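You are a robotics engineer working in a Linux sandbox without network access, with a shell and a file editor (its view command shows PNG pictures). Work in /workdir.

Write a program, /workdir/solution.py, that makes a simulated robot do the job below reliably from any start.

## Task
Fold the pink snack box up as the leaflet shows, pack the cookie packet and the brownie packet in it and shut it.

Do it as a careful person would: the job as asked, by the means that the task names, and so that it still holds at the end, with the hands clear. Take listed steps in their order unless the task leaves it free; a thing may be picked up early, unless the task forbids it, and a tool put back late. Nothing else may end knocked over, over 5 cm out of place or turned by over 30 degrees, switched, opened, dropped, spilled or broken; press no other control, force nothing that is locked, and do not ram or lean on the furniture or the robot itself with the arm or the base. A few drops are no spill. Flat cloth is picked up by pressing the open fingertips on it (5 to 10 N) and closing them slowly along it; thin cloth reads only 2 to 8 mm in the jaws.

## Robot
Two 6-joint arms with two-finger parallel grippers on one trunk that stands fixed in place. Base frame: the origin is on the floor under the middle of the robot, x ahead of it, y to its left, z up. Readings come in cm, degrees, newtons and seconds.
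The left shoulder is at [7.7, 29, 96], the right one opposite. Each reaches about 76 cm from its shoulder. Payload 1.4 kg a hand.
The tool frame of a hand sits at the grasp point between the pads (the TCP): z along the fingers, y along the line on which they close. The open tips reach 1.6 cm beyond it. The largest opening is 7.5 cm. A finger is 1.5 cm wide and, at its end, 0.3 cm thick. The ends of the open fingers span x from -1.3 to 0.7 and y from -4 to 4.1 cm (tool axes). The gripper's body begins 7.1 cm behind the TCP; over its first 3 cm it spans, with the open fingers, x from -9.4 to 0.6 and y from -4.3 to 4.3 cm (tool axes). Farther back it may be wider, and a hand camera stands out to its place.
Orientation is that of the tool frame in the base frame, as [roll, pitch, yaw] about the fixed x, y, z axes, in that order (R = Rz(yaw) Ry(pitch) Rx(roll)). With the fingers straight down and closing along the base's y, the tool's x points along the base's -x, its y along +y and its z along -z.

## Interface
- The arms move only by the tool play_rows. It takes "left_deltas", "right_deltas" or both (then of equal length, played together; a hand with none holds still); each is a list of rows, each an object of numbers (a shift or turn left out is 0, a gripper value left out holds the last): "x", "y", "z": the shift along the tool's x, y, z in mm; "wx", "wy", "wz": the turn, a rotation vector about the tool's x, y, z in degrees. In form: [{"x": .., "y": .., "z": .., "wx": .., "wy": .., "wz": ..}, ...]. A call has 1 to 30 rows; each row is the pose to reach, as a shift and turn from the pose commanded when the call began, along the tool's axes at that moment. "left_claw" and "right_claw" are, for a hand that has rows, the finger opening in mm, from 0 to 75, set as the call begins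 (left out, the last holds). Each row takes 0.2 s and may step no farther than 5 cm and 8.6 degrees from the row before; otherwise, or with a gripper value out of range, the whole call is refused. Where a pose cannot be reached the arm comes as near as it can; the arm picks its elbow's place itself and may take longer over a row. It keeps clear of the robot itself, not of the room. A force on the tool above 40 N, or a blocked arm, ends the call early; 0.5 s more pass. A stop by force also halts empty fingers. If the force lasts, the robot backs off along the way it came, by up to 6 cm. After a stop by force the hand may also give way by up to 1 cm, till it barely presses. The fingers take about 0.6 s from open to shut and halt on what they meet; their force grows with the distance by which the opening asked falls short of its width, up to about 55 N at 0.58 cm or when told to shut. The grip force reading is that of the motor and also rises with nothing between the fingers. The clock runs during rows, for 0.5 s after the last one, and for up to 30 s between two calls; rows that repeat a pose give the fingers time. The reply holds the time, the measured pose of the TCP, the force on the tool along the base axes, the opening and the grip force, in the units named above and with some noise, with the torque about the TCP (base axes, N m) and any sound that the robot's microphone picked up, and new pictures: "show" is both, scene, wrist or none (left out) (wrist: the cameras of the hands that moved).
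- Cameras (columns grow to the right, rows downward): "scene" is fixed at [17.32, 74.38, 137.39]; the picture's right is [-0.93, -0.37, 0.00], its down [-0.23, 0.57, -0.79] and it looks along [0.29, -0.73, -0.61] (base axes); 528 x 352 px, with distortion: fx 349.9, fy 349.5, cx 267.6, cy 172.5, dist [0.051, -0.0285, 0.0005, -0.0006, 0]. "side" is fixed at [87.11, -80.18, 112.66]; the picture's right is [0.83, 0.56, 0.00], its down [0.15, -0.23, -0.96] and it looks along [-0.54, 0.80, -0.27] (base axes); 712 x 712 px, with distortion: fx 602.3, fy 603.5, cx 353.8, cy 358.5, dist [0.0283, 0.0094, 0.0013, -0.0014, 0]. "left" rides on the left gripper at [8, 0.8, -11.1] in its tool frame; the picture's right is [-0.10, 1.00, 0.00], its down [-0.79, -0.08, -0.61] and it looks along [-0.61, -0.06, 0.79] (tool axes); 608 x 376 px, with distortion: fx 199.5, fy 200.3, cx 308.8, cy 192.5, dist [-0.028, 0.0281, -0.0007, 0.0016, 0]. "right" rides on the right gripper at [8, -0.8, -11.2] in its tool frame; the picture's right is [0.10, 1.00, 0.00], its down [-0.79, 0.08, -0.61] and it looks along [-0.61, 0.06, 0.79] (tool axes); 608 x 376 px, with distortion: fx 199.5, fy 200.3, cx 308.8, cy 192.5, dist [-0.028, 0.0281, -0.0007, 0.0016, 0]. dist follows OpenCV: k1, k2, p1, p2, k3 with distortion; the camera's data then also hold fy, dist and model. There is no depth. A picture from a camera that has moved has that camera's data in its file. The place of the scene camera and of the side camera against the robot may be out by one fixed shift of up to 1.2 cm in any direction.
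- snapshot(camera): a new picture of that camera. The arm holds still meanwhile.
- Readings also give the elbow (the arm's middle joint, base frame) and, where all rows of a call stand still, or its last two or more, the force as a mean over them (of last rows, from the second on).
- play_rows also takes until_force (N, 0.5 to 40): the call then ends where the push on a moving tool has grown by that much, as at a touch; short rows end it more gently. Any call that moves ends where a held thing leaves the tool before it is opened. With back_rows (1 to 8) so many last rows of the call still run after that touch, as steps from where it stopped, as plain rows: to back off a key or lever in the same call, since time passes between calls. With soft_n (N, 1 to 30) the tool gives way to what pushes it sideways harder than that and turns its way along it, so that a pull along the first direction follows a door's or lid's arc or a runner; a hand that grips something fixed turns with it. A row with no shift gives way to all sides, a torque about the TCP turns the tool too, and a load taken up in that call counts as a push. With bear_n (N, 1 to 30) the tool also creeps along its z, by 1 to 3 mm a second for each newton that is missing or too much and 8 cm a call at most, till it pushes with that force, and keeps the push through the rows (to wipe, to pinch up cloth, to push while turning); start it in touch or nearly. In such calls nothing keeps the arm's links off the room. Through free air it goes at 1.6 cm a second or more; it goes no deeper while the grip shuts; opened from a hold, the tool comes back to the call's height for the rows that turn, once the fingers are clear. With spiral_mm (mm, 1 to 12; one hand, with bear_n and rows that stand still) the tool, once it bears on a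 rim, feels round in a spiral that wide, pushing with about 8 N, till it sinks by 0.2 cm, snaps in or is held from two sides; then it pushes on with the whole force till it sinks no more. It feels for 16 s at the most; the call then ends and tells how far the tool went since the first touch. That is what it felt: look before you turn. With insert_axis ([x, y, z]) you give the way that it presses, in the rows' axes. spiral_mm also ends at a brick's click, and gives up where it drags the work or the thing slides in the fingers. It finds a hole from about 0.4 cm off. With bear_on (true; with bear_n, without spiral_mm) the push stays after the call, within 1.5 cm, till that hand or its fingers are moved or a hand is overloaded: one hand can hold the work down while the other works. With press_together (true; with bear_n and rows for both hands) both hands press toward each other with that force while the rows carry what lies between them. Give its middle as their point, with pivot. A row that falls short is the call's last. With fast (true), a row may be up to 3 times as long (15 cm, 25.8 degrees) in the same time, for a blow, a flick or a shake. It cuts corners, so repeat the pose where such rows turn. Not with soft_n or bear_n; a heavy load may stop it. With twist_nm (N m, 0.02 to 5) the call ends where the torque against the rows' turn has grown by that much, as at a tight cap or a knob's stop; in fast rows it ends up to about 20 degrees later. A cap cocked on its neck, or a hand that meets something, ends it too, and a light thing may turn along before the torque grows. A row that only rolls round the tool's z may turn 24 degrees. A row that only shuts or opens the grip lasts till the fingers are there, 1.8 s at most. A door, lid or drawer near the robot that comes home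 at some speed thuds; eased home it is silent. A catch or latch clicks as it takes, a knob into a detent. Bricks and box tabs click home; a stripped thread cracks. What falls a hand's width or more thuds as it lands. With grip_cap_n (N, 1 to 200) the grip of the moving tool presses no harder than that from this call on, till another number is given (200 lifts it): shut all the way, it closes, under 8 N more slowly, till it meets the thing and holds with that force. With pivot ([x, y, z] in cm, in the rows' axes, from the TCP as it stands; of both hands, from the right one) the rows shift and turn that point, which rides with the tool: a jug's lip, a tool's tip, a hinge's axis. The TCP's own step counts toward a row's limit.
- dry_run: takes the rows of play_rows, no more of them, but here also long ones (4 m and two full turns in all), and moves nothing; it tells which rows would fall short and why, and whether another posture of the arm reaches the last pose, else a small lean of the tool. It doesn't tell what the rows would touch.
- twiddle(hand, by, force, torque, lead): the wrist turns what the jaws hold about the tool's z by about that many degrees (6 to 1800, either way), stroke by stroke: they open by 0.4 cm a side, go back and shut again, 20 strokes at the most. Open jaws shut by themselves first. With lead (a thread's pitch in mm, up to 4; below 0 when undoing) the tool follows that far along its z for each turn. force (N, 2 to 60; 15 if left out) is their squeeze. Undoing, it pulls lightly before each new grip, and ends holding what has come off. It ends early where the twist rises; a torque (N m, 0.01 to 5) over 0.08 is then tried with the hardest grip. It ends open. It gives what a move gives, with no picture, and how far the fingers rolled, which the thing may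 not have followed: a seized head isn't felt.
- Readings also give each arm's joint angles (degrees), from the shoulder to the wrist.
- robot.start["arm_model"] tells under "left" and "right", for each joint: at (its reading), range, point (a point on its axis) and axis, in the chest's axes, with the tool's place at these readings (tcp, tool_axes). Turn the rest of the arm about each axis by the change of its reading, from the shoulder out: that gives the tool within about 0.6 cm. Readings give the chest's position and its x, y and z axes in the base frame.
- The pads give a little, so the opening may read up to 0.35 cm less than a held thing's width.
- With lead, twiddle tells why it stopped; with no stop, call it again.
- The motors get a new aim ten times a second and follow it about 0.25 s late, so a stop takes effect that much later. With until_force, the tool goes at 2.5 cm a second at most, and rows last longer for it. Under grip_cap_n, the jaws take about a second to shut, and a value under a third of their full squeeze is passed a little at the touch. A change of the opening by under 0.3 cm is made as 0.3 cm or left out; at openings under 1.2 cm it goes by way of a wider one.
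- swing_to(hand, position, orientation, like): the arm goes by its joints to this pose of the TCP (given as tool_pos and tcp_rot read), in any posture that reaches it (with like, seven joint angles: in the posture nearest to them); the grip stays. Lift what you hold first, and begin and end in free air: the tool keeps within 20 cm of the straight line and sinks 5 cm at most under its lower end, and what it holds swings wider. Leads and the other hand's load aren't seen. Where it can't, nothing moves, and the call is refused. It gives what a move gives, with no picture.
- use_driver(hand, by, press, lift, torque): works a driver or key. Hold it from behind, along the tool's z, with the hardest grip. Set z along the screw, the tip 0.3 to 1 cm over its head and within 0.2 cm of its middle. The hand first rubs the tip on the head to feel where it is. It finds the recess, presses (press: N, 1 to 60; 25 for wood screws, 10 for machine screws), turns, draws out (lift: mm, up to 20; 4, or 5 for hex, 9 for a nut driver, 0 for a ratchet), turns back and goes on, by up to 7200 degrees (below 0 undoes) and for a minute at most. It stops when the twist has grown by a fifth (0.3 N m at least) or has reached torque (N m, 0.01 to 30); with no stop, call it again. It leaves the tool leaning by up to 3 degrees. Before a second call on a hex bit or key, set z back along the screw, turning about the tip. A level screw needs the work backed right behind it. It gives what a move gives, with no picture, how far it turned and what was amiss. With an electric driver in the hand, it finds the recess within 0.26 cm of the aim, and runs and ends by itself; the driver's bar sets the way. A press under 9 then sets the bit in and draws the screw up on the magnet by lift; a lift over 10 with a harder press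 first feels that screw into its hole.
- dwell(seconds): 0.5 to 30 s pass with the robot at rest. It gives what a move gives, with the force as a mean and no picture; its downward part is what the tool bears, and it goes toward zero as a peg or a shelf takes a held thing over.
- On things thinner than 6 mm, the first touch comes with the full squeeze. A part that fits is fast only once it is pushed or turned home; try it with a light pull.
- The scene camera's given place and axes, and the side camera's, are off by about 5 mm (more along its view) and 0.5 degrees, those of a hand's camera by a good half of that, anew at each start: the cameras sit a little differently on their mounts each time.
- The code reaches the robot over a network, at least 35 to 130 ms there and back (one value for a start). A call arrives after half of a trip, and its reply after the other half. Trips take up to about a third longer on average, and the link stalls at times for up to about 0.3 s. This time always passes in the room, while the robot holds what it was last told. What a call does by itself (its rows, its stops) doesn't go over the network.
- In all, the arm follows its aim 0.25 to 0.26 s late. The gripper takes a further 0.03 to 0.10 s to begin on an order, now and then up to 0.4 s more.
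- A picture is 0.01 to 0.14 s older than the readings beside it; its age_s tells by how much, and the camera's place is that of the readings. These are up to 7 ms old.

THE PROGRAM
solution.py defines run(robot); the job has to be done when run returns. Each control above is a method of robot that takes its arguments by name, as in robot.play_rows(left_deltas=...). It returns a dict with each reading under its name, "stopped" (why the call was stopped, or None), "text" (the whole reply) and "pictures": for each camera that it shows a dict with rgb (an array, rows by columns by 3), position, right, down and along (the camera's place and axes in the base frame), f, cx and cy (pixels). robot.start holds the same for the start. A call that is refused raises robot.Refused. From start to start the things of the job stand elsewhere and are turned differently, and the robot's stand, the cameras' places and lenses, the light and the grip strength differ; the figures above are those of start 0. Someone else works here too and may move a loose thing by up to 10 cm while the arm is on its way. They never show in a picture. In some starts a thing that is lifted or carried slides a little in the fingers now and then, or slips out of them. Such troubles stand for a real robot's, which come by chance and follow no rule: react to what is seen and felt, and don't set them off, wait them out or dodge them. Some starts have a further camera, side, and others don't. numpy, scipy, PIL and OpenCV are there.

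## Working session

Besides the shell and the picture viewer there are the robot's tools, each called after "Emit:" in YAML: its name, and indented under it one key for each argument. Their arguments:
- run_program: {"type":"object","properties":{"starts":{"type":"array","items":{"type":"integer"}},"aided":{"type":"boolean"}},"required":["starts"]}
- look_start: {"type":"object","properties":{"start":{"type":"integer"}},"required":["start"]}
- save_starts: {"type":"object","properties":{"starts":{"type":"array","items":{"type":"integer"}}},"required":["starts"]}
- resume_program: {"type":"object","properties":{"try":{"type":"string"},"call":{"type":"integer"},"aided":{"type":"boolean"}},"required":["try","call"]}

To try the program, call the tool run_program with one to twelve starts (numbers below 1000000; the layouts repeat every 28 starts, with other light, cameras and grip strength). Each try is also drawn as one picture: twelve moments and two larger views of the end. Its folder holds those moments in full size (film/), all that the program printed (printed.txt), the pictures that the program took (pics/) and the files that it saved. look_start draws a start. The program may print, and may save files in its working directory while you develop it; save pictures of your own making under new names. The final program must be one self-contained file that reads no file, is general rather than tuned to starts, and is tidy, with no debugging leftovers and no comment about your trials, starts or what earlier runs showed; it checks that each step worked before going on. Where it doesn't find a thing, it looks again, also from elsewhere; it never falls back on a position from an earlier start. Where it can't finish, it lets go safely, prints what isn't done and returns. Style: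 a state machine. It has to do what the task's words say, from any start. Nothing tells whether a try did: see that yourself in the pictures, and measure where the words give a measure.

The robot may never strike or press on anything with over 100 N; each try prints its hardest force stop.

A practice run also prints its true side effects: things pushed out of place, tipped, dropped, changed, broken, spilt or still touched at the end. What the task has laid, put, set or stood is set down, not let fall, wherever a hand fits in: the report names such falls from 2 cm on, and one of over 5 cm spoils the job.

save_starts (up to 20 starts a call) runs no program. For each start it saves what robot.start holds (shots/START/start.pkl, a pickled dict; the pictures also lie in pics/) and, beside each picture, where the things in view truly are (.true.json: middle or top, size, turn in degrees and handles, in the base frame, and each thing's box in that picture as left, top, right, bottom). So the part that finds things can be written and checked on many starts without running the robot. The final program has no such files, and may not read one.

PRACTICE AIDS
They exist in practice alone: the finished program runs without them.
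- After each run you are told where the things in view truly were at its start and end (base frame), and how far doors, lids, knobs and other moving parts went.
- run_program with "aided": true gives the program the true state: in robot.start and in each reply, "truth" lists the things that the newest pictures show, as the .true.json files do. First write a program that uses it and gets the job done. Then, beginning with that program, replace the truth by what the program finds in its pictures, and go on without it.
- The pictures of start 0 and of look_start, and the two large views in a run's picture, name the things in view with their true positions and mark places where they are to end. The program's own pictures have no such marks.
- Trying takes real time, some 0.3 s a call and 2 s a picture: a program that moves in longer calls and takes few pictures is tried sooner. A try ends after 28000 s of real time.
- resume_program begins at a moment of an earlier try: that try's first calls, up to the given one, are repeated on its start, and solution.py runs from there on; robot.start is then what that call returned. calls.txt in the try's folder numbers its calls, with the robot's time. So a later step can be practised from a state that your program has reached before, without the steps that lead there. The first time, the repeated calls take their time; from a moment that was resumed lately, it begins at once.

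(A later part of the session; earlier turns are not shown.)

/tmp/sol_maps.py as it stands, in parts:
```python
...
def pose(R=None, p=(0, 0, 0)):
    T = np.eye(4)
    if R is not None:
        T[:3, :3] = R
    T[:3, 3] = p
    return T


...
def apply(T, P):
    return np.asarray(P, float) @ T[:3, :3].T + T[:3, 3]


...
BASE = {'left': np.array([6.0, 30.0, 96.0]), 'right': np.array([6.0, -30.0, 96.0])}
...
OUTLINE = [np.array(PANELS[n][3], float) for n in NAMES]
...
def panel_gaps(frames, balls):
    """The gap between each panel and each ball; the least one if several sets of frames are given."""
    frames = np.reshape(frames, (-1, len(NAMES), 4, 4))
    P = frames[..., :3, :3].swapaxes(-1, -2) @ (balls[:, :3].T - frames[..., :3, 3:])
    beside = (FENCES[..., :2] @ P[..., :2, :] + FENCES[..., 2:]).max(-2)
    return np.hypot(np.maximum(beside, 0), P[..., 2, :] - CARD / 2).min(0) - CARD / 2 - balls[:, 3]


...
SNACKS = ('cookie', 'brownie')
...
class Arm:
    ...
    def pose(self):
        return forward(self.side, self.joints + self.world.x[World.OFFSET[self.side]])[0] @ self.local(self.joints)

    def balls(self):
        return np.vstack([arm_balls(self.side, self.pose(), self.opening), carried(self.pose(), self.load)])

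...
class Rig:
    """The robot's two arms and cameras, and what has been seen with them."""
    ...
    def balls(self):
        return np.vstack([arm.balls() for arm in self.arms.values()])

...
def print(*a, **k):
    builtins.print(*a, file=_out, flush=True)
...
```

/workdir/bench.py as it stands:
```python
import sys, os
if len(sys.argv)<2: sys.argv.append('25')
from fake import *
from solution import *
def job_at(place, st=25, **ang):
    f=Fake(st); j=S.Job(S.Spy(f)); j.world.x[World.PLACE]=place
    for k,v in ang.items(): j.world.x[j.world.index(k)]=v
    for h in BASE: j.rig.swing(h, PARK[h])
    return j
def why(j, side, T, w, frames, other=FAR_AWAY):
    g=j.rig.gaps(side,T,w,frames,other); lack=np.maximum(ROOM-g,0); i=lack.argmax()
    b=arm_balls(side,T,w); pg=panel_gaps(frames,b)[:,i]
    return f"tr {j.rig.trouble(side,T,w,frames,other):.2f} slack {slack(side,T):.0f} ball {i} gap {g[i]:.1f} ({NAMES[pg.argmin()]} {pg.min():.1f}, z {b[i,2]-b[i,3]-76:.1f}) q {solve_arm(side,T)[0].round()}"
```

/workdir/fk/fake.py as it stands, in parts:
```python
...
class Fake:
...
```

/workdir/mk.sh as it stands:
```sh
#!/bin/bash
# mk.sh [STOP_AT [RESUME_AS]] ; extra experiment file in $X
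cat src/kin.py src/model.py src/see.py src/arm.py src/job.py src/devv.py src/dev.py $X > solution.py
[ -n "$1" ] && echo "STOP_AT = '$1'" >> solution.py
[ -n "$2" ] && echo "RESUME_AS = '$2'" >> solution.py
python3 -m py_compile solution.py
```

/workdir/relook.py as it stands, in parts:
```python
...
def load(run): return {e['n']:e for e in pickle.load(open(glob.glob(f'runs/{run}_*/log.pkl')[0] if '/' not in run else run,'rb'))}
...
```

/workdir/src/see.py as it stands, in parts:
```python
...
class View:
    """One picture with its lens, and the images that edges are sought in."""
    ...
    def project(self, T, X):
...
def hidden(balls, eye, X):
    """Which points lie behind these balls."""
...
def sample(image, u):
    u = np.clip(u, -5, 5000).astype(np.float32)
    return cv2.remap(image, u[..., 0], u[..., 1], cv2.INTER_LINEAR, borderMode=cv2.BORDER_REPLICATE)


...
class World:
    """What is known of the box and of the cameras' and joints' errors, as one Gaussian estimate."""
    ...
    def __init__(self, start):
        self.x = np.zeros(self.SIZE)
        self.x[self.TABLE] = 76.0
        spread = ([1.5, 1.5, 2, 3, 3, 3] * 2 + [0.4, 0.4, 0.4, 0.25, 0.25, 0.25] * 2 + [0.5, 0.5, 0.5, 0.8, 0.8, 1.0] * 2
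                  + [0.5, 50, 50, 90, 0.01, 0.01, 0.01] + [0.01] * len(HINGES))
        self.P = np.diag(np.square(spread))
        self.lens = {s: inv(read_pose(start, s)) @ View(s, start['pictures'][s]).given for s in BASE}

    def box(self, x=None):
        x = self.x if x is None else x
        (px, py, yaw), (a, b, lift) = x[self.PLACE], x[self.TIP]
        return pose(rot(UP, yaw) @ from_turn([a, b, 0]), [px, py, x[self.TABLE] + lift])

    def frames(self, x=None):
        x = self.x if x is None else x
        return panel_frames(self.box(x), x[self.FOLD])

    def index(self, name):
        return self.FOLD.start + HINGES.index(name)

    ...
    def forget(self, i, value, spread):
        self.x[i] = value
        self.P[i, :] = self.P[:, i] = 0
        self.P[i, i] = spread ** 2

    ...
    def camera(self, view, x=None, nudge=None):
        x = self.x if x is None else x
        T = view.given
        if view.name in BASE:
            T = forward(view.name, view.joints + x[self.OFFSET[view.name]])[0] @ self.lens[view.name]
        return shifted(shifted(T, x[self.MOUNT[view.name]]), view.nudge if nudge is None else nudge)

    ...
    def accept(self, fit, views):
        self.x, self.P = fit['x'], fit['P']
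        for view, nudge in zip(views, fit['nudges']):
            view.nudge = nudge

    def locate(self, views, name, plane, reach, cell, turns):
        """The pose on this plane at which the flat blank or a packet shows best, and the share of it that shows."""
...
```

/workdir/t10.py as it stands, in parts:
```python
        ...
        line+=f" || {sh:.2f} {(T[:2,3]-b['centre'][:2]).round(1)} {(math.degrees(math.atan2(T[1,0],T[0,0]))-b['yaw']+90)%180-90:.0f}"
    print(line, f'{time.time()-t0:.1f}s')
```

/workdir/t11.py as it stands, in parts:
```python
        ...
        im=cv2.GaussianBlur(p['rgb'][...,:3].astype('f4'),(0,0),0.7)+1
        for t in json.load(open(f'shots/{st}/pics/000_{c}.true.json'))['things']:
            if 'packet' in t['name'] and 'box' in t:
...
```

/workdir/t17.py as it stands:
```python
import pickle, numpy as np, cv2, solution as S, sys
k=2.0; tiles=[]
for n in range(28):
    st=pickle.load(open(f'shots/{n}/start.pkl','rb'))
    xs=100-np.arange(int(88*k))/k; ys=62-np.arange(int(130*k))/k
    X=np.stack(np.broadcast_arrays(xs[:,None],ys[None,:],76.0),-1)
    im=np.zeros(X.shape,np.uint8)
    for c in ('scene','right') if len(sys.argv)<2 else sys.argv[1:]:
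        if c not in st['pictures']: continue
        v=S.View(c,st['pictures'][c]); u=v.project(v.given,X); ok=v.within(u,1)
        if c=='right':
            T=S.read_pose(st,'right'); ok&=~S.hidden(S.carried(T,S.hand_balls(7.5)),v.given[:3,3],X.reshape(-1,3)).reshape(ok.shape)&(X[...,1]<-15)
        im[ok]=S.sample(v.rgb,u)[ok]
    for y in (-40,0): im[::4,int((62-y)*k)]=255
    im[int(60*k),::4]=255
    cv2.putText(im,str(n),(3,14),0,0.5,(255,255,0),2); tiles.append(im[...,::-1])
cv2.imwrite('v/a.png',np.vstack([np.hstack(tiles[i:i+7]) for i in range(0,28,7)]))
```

```bash
cd /workdir && python3 - <<'E'
import json,glob
for s in range(28):
    th={}
    for f in glob.glob(f'shots/{s}/pics/*.true.json'):
        for t in json.load(open(f))['things']: th[t['name']]=t
    print(s,'side' if glob.glob(f'shots/{s}/pics/*side.png') else '    ', '; '.join(f"{n[:9]} {[round(v) for v in t.get('centre',t.get('top'))]} {t.get('yaw',0):.0f} {[round(v) for v in t.get('size',[])] if ('gift' in n or s==0) else ''}" for n,t in th.items() if not n.startswith('pink snack box ')))
E
```

```text
0 side pink snac [38, 19, 76] -75 [18, 12, 0]; cookie pa [48, -20, 78] 12 [5, 10, 2]; brownie p [57, -18, 78] 12 [5, 10, 2]
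1 side pink snac [52, 18, 76] 7 ; cookie pa [49, -10, 78] 112 ; brownie p [46, -2, 78] 112 
2 side pink snac [45, 11, 76] -98 ; cookie pa [52, -17, 78] -33 ; brownie p [59, -21, 78] -33 
3 side pink snac [40, 12, 76] -77 ; cookie pa [44, -22, 78] 174 ; brownie p [35, -21, 78] 174 
4 side pink snac [46, 24, 76] -92 ; cookie pa [60, -16, 78] 149 ; brownie p [52, -12, 78] 149 
5 side pink snac [54, 30, 76] 158 ; cookie pa [50, -5, 78] -96 ; brownie p [50, -14, 78] -96 ; snack boa [50, -9, 76] -96 
6 side pink snac [40, 29, 76] -90 ; cookie pa [42, -6, 78] -39 ; brownie p [49, -11, 78] -39 
7 side pink snac [40, 18, 76] -77 ; cookie pa [48, -18, 78] 72 ; brownie p [51, -10, 78] 72 
8 side pink snac [48, 16, 76] -88 ; cookie pa [47, -12, 78] -6 ; brownie p [56, -13, 78] -6 
9 side pink snac [46, 14, 76] 51 ; cookie pa [55, -12, 78] 179 ; brownie p [46, -12, 78] 179 
10 side pink snac [43, 21, 76] -13 ; cookie pa [33, -7, 78] 27 ; brownie p [41, -3, 78] 27 
11 side pink snac [36, 27, 76] -76 ; cookie pa [33, -8, 78] -19 ; brownie p [41, -10, 78] -19 
12 side pink snac [38, 27, 76] -112 ; cookie pa [37, -6, 78] -17 ; brownie p [45, -9, 78] -17 
13 side pink snac [49, 23, 76] -91 ; cookie pa [45, -12, 78] 10 ; brownie p [53, -11, 78] 10 
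14 side pink snac [45, 22, 76] -100 ; cookie pa [46, -12, 78] -24 ; brownie p [54, -16, 78] -24 
15 side pink snac [41, 13, 76] -116 ; cookie pa [44, -21, 78] 40 ; brownie p [51, -15, 78] 40 ; snack boa [48, -18, 76] 40 
16 side pink snac [41, 30, 76] -121 ; cookie pa [49, -6, 78] 80 ; brownie p [50, 2, 78] 80 
17 side pink snac [40, 16, 76] -98 ; cookie pa [45, -20, 78] 144 ; brownie p [38, -14, 78] 144 ; snack boa [41, -17, 76] 144 
18 side pink snac [41, 30, 76] -74 ; cookie pa [43, -7, 78] -154 ; brownie p [35, -10, 78] -154 
19 side pink snac [45, 19, 76] -65 ; cookie pa [59, -6, 78] -164 ; brownie p [51, -8, 78] -164 
20 side pink snac [42, 24, 76] -87 ; cookie pa [41, -13, 78] 103 ; brownie p [39, -4, 78] 103 
21 side pink snac [38, 8, 76] -97 ; cookie pa [48, -14, 78] -103 ; brownie p [46, -22, 78] -103 
22 side pink snac [33, 29, 76] -86 ; cookie pa [38, -8, 78] -38 ; brownie p [45, -13, 78] -38 
23 side pink snac [44, 14, 76] -121 ; cookie pa [52, -15, 78] -108 ; brownie p [49, -23, 78] -108 
24 side pink snac [41, 21, 76] -99 ; cookie pa [48, -13, 78] -119 ; brownie p [44, -20, 78] -119 
25 side pink snac [45, 7, 76] -106 ; cookie pa [60, -20, 78] -130 ; brownie p [54, -27, 78] -130 
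26 side pink snac [46, 28, 76] -104 ; cookie pa [41, -9, 78] 25 ; brownie p [49, -5, 78] 25 
27 side pink snac [52, 2, 76] 29 ; cookie pa [53, -20, 78] -50 ; brownie p [58, -27, 78] -50 
```

```bash
cd /workdir && ./mk.sh && python3 t17.py scene && cp v/a.png v/b.png && python3 t16.py > /dev/null
```

```text
(no output)
```

View /workdir/v/b.png

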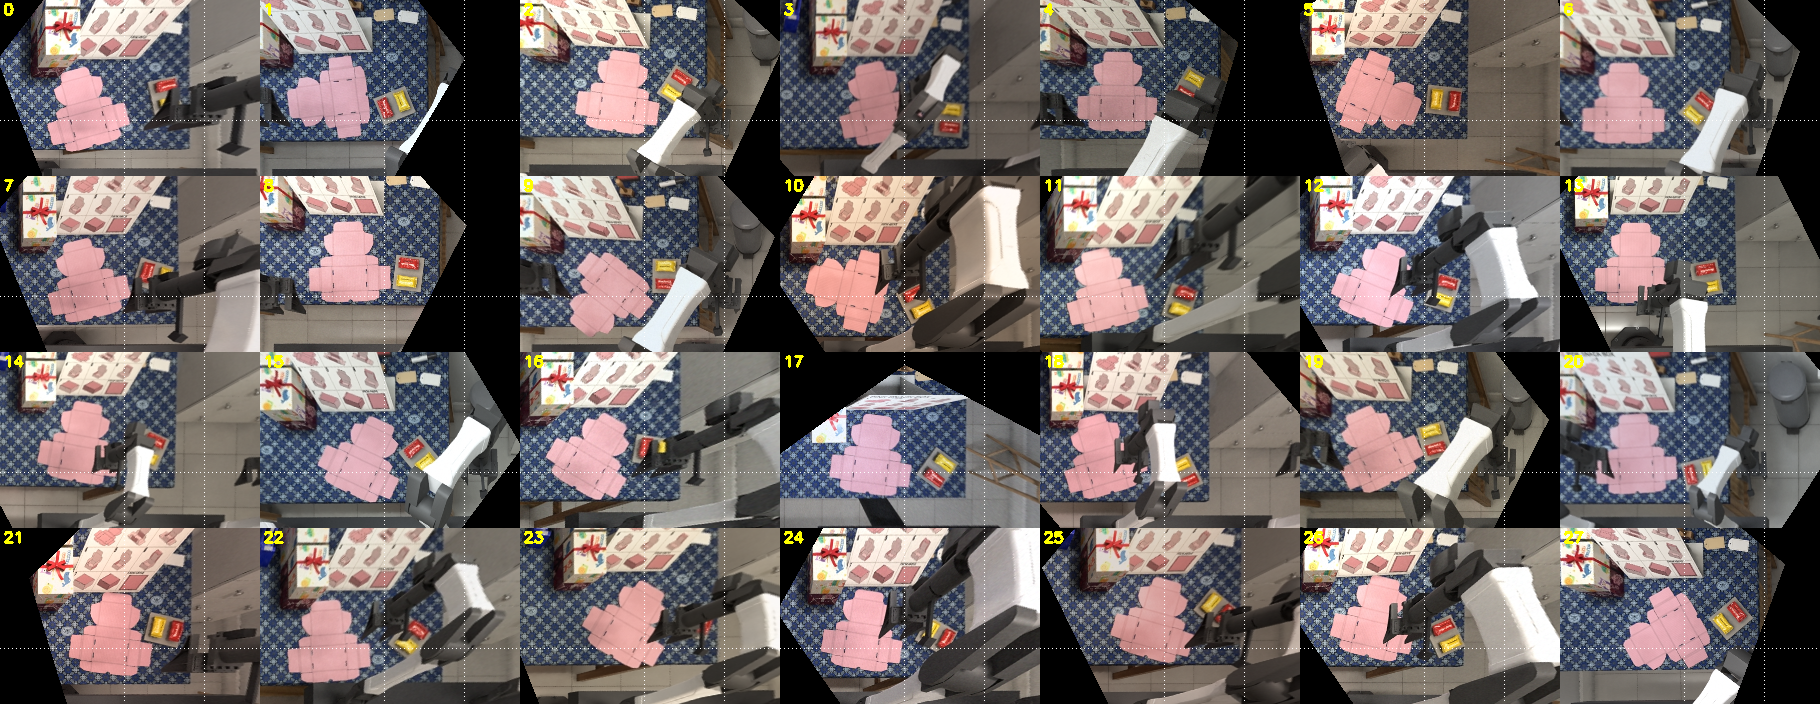

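```bash
cd /workdir && cp -r src src_c10 && python3 - <<'E'
s=open('src/see.py').read()
s+='''

class Table:
    """A map of the table top: its front edge, and how far each square centimetre is from what stands on it."""
    CELLS = np.stack(np.meshgrid(np.arange(10.0, 100), np.arange(-70.0, 70), indexing='ij'), -1)
    TALL = 24.0

    def __init__(self, world, views, snacks):
        X = np.insert(self.CELLS, 2, world.x[World.TABLE], -1)
        card = panel_gaps(world.frames(), np.insert(X.reshape(-1, 3), 3, 0, 1)).min(0).reshape(X.shape[:2])
        bare, fine = card < 0.8, cv2.resize(X, None, fx=3, fy=3)
        for view in views:
            T = world.camera(view)
            u = view.project(T, fine)
            colour = np.log(cv2.blur(cv2.resize(sample(view.rgb, u).astype(np.float32), card.shape[::-1], interpolation=cv2.INTER_AREA), (3, 3)) + 8)
            colour -= colour.mean(-1, keepdims=True)
            seen = view.within(u[1::3, 1::3]) & ~hidden(view.balls, T[:3, 3], X.reshape(-1, 3)).reshape(card.shape)
            ring = seen & (card > 2) & (card < 5)
            if ring.sum() > 100:
                bare |= seen & (np.linalg.norm(colour - np.median(colour[ring], axis=0), axis=-1) < 0.2)
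        tidy = lambda mask, how: cv2.morphologyEx(mask.astype(np.uint8), how, np.ones((5, 5))) > 0
        bare = tidy(tidy(bare, cv2.MORPH_CLOSE), cv2.MORPH_OPEN)
        labels = cv2.connectedComponents(bare.astype(np.uint8))[1]
        bare = labels == labels.flat[card.argmin()]
        x, y = self.CELLS[..., 0], self.CELLS[..., 1]
        self.edge = np.median(x[bare.argmax(0), 0][bare.sum(0) > 15]) - 0.5
        things = tidy(~bare & (x > self.edge + 3) & (y > np.percentile(y[bare], 2)), cv2.MORPH_OPEN)
        low = cdist(self.CELLS.reshape(-1, 2), [T[:2, 3] for T in snacks]).min(1).reshape(card.shape) < 13
        self.to_any, self.to_tall = (self.distances(mask & (x > self.edge + behind)) for mask, behind in ((things & low, 0), (things & ~low, 25)))
        self.to_any = np.minimum(self.to_any, self.to_tall)
        self.bare = bare  #D

    @staticmethod
    def distances(mask):
        outside, within = (cv2.distanceTransform(m.astype(np.uint8), cv2.DIST_L2, 0) for m in (~mask, mask))
        return np.minimum(np.where(mask, 0.5 - within, outside - 0.5), 99).astype(np.float32)

    def at(self, distances, P):
        return sample(distances, np.reshape(P[..., 1::-1] - self.CELLS[0, 0, ::-1], (-1, P.shape[-2], 2))).reshape(P.shape[:-1])

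    def gaps(self, balls, top):
        """The gaps between these balls and the tall things, for a table top at this height."""
        return np.hypot(np.maximum(self.at(self.to_tall, balls), 0), np.maximum(balls[:, 2] - top - self.TALL, 0)) - balls[:, 3]
'''
open('src/see.py','w').write(s)
E
./mk.sh; cat > t18.py <<'E'
import sys; sys.argv=['x','25']
from bench import *
import time
edges={0:26,1:30,2:32,3:26,4:31,5:31,6:26,7:26,8:36,9:25,10:21,11:24,12:26,13:37,14:33,15:25,16:26,17:26,18:26,19:26,20:24,21:22,22:23,23:32,24:26,25:32,26:31,27:29}
tiles=[]
for st in range(28):
    f=Fake(st); g=S.Rig(f); W=g.world
    t={a['name']:a for c in ('scene','left','right','side') if os.path.exists(f'shots/{st}/pics/000_{c}.true.json') for a in json.load(open(f'shots/{st}/pics/000_{c}.true.json'))['things']}
    V={c:View(c,p) for c,p in f.start['pictures'].items() if c!='side'}
    for c,v in V.items():
        v.balls=g.balls()
        if c in BASE: v.joints=g.arms[c].joints
    T,sh=W.locate([V['scene']],'box',pose(None,(48,8,76.2)),52,0.6,range(0,360,4))
    for i,v,s in zip(range(37,40),(*T[:2,3],math.degrees(math.atan2(T[1,0],T[0,0]))),(3,3,4)): W.forget(i,v,s)
    line=f'{st} {sh:.2f}'; b=t['pink snack box']
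    for c in ('scene','left','right'):
        fit=W.fit([V[c]],12)
        if fit['share']>0.6: W.accept(fit,[V[c]])
        line+=f" | {fit['share']:.2f} n{fit['seen'].sum():.0f} {(W.x[37:39]-b['centre'][:2]).round(1)}"
        if fit['share']<=0.6: del V[c]
    sn=[pose(None,t[n+' packet']['centre']) for n in SNACKS]
    t0=time.time(); tb=Table(W,list(V.values()),sn)
    print(line,'edge',tb.edge,edges[st],f'{time.time()-t0:.1f}')
    im=np.zeros(tb.bare.shape+(3,),np.uint8); im[tb.bare]=(200,120,0); im[tb.to_any<0]=(0,200,0); im[tb.to_tall<0]=(0,0,220); im[int(tb.edge-10),::2]=255
    im=cv2.resize(im[::-1,::-1],None,fx=2,fy=2,interpolation=0); cv2.putText(im,str(st),(3,14),0,0.5,(255,255,255),1)
    B=W.box()
    for o in OUTLINE: P=apply(B,np.c_[o,[0]*len(o)]); cv2.polylines(im,[np.round(np.c_[(69.5-P[:,1])*2,(99.5-P[:,0])*2]).astype(np.int32)],True,(200,160,255))
    tiles.append(im)
cv2.imwrite('v/a.png',np.vstack([np.hstack(tiles[i:i+7]) for i in range(0,28,7)]))
E
python3 t18.py
```

```text
0 0.87 | 0.92 n108 [-0.4 -0.5] | 0.95 n145 [-0.1 -0.6] | 0.90 n71 [ 0.3 -0.4] edge 25.5 26 0.3
1 0.89 | 0.91 n109 [-1.2  0.4] | 0.88 n109 [-0.5 -0.1] | 0.82 n79 [-0.6 -0.5] edge 29.5 30 0.3
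2 0.89 | 0.92 n84 [ 0.3 -0.4] | 0.84 n101 [-0.9  0.2] | 0.90 n100 [-1.4 -0.6] edge 27.5 32 0.2
3 0.75 | 0.92 n51 [-0.5  1. ] | 0.89 n131 [-1.2  0.2] | 0.84 n79 [-1.1 -0.1] edge 24.5 26 0.3
4 0.89 | 0.91 n93 [-0.3 -0.3] | 0.95 n122 [ 0.4 -0.3] | 0.90 n76 [ 0.4 -0.6] edge 30.5 31 0.3
5 0.89 | 0.94 n124 [-0.4  0.5] | 0.69 n61 [-0.6  0.6] | 0.18 n76 [-0.6  0.6] edge 29.5 31 0.2
6 0.90 | 0.93 n73 [-0.1 -1.6] | 0.91 n140 [-0.2 -0.5] | 0.93 n56 [-0.1 -0.5] edge 24.5 26 0.3
7 0.90 | 0.88 n113 [-0.1  0.5] | 0.90 n119 [-0.3  0.1] | 0.46 n68 [-0.3  0.1] edge 25.5 26 0.2
8 0.90 | 0.89 n115 [-0.1 -0.8] | 0.78 n93 [-1.  -0.3] | 0.88 n88 [-0.6 -0.6] edge 14.0 36 0.3
9 0.90 | 0.92 n81 [-1.1 -0.3] | 0.89 n138 [ 0.8 -0.2] | 0.84 n65 [ 0.6 -0.5] edge 15.5 25 0.3
10 0.85 | 0.86 n113 [-0.8  0.2] | 0.86 n126 [-1.6 -0.3] | 0.85 n67 [-1.3 -0.4] edge 19.5 21 0.3
11 0.87 | 0.92 n97 [-0.6  1.2] | 0.90 n131 [-0.4  0.8] | 0.38 n54 [-0.4  0.8] edge 17.5 24 0.2
12 0.85 | 0.89 n91 [-0.3  0.3] | 0.88 n120 [-0.4  0.2] | 0.20 n57 [-0.4  0.2] edge 24.5 26 0.2
13 0.76 | 0.89 n99 [-0.8  1.7] | 0.91 n77 [-0.9  1. ] | 0.68 n74 [-1.1  0.4] edge 33.5 37 0.3
14 0.82 | 0.92 n67 [1.1 1.7] | 0.88 n119 [0.4 0.8] | 0.92 n76 [-0.1 -0.2] edge 29.5 33 0.3
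15 0.88 | 0.92 n84 [-0.9 -0.8] | 0.86 n104 [-0.2 -0.2] | 0.88 n91 [-0.4 -0.4] edge 24.5 25 0.3
16 0.90 | 0.94 n78 [-0.2  1.8] | 0.93 n105 [-0.6  0.4] | 1.00 n56 [-0.5  0.2] edge 24.5 26 0.3
17 0.87 | 0.89 n124 [1.  1.2] | 0.76 n100 [0.2 0.9] | 0.74 n89 [-0.   0.7] edge 25.5 26 0.3
18 0.78 | 0.86 n81 [-0.8  0.4] | 0.97 n122 [-0.5  0.5] | 0.96 n58 [-0.2  0.7] edge 24.5 26 0.3
19 0.89 | 0.94 n77 [-0.4  0.2] | 0.90 n120 [-0.8  0.2] | 0.95 n73 [-1.2 -0. ] edge 26.5 26 0.3
20 0.85 | 0.92 n62 [-1.7 -1. ] | 0.89 n124 [-0.  -0.4] | 0.66 n75 [ 0.3 -0.2] edge 25.5 24 0.3
21 0.85 | 0.89 n122 [0.8 0.3] | 0.86 n124 [0.8 0.5] | 0.82 n87 [ 0.3 -0. ] edge 9.5 22 0.3
22 0.87 | 0.92 n75 [0.1 1.7] | 0.97 n163 [-0.9  0.6] | 0.11 n52 [-0.9  0.6] edge 14.5 23 0.2
23 0.88 | 0.93 n72 [0.3 0.4] | 0.87 n129 [-1.   0.1] | 0.78 n101 [-1.6 -0.6] edge 28.5 32 0.3
24 0.86 | 0.93 n111 [-0.1  0.5] | 0.90 n134 [-0.1  0.4] | 0.90 n85 [-0.1  0.1] edge 25.5 26 0.2
25 0.89 | 0.88 n98 [0.4 0.6] | 0.76 n111 [0.9 0.8] | 0.52 n89 [0.9 0.8] edge 31.5 32 0.2
26 0.80 | 0.96 n100 [-0.2 -0.7] | 0.99 n115 [-0.2 -0.4] | 0.86 n68 [-0.2 -0.3] edge 29.5 31 0.3
27 0.89 | 0.93 n114 [-1.7 -0.2] | 0.95 n114 [-0.8 -0.1] | 0.89 n95 [-1.3 -1. ] edge 28.5 29 0.3
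```

View /workdir/v/a.png

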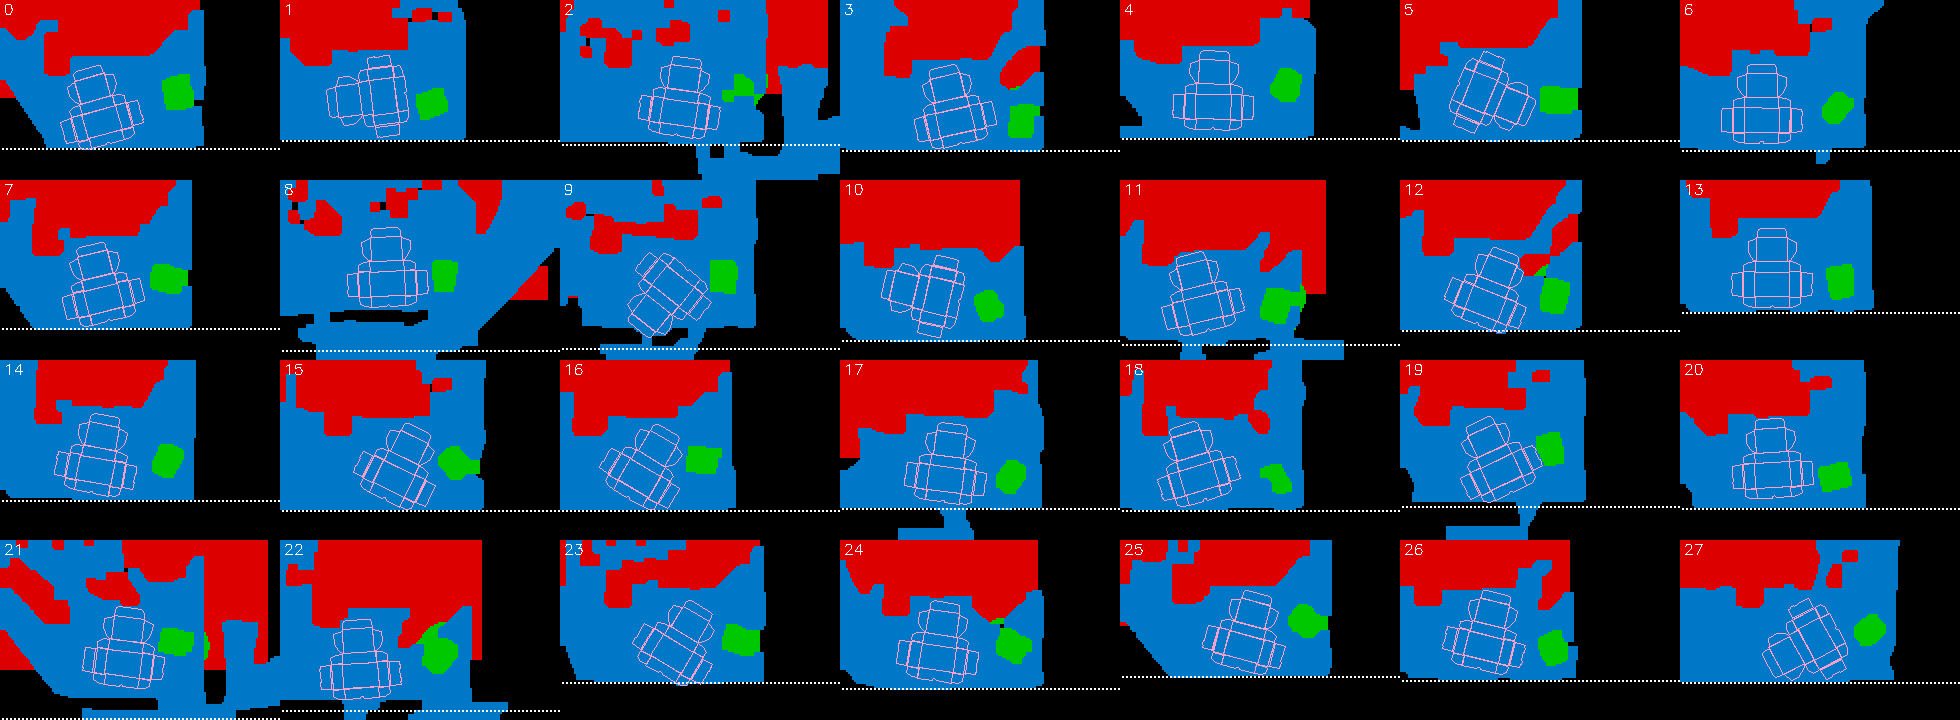

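```bash
cd /workdir && python3 - <<'E'
s=open('src/see.py').read()
old=s[s.index("            colour = np.log(cv2.blur"):s.index("        tidy = lambda")]
new='''            rgb = cv2.resize(sample(view.rgb, u).astype(np.float32), card.shape[::-1], interpolation=cv2.INTER_AREA)
            colour = np.log(cv2.blur(rgb, (3, 3)) + 8)
            seen = view.within(u[1::3, 1::3]) & ~hidden(view.balls, T[:3, 3], X.reshape(-1, 3)).reshape(card.shape)
            ring = seen & (card > 2.5) & (card < 6)
            if ring.sum() > 100:
                colour -= np.median(colour[ring], axis=0)
                light = colour.mean(-1)
                hue = np.linalg.norm(colour - light[..., None], axis=-1)
                bare |= seen & (hue < np.clip(3.5 * np.median(hue[ring]), 0.09, 0.17)) & (np.abs(light + 0.05) < 0.45)
'''
s=s.replace(old,new)
open('src/see.py','w').write(s)
E
./mk.sh; python3 t18.py | awk '{printf "%s:%s/%s  ", $1, $(NF-2), $(NF-1)}'
```

```text
0:25.5/26  1:29.5/30  2:28.5/32  3:24.5/26  4:30.5/31  5:29.5/31  6:25.5/26  7:25.5/26  8:18.5/36  9:25.5/25  10:19.5/21  11:19.5/24  12:24.5/26  13:33.5/37  14:30.5/33  15:24.5/25  16:24.5/26  17:25.5/26  18:24.5/26  19:28.5/26  20:25.5/24  21:9.5/22  22:19.5/23  23:28.5/32  24:25.5/26  25:31.5/32  26:30.5/31  27:28.5/29  
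```

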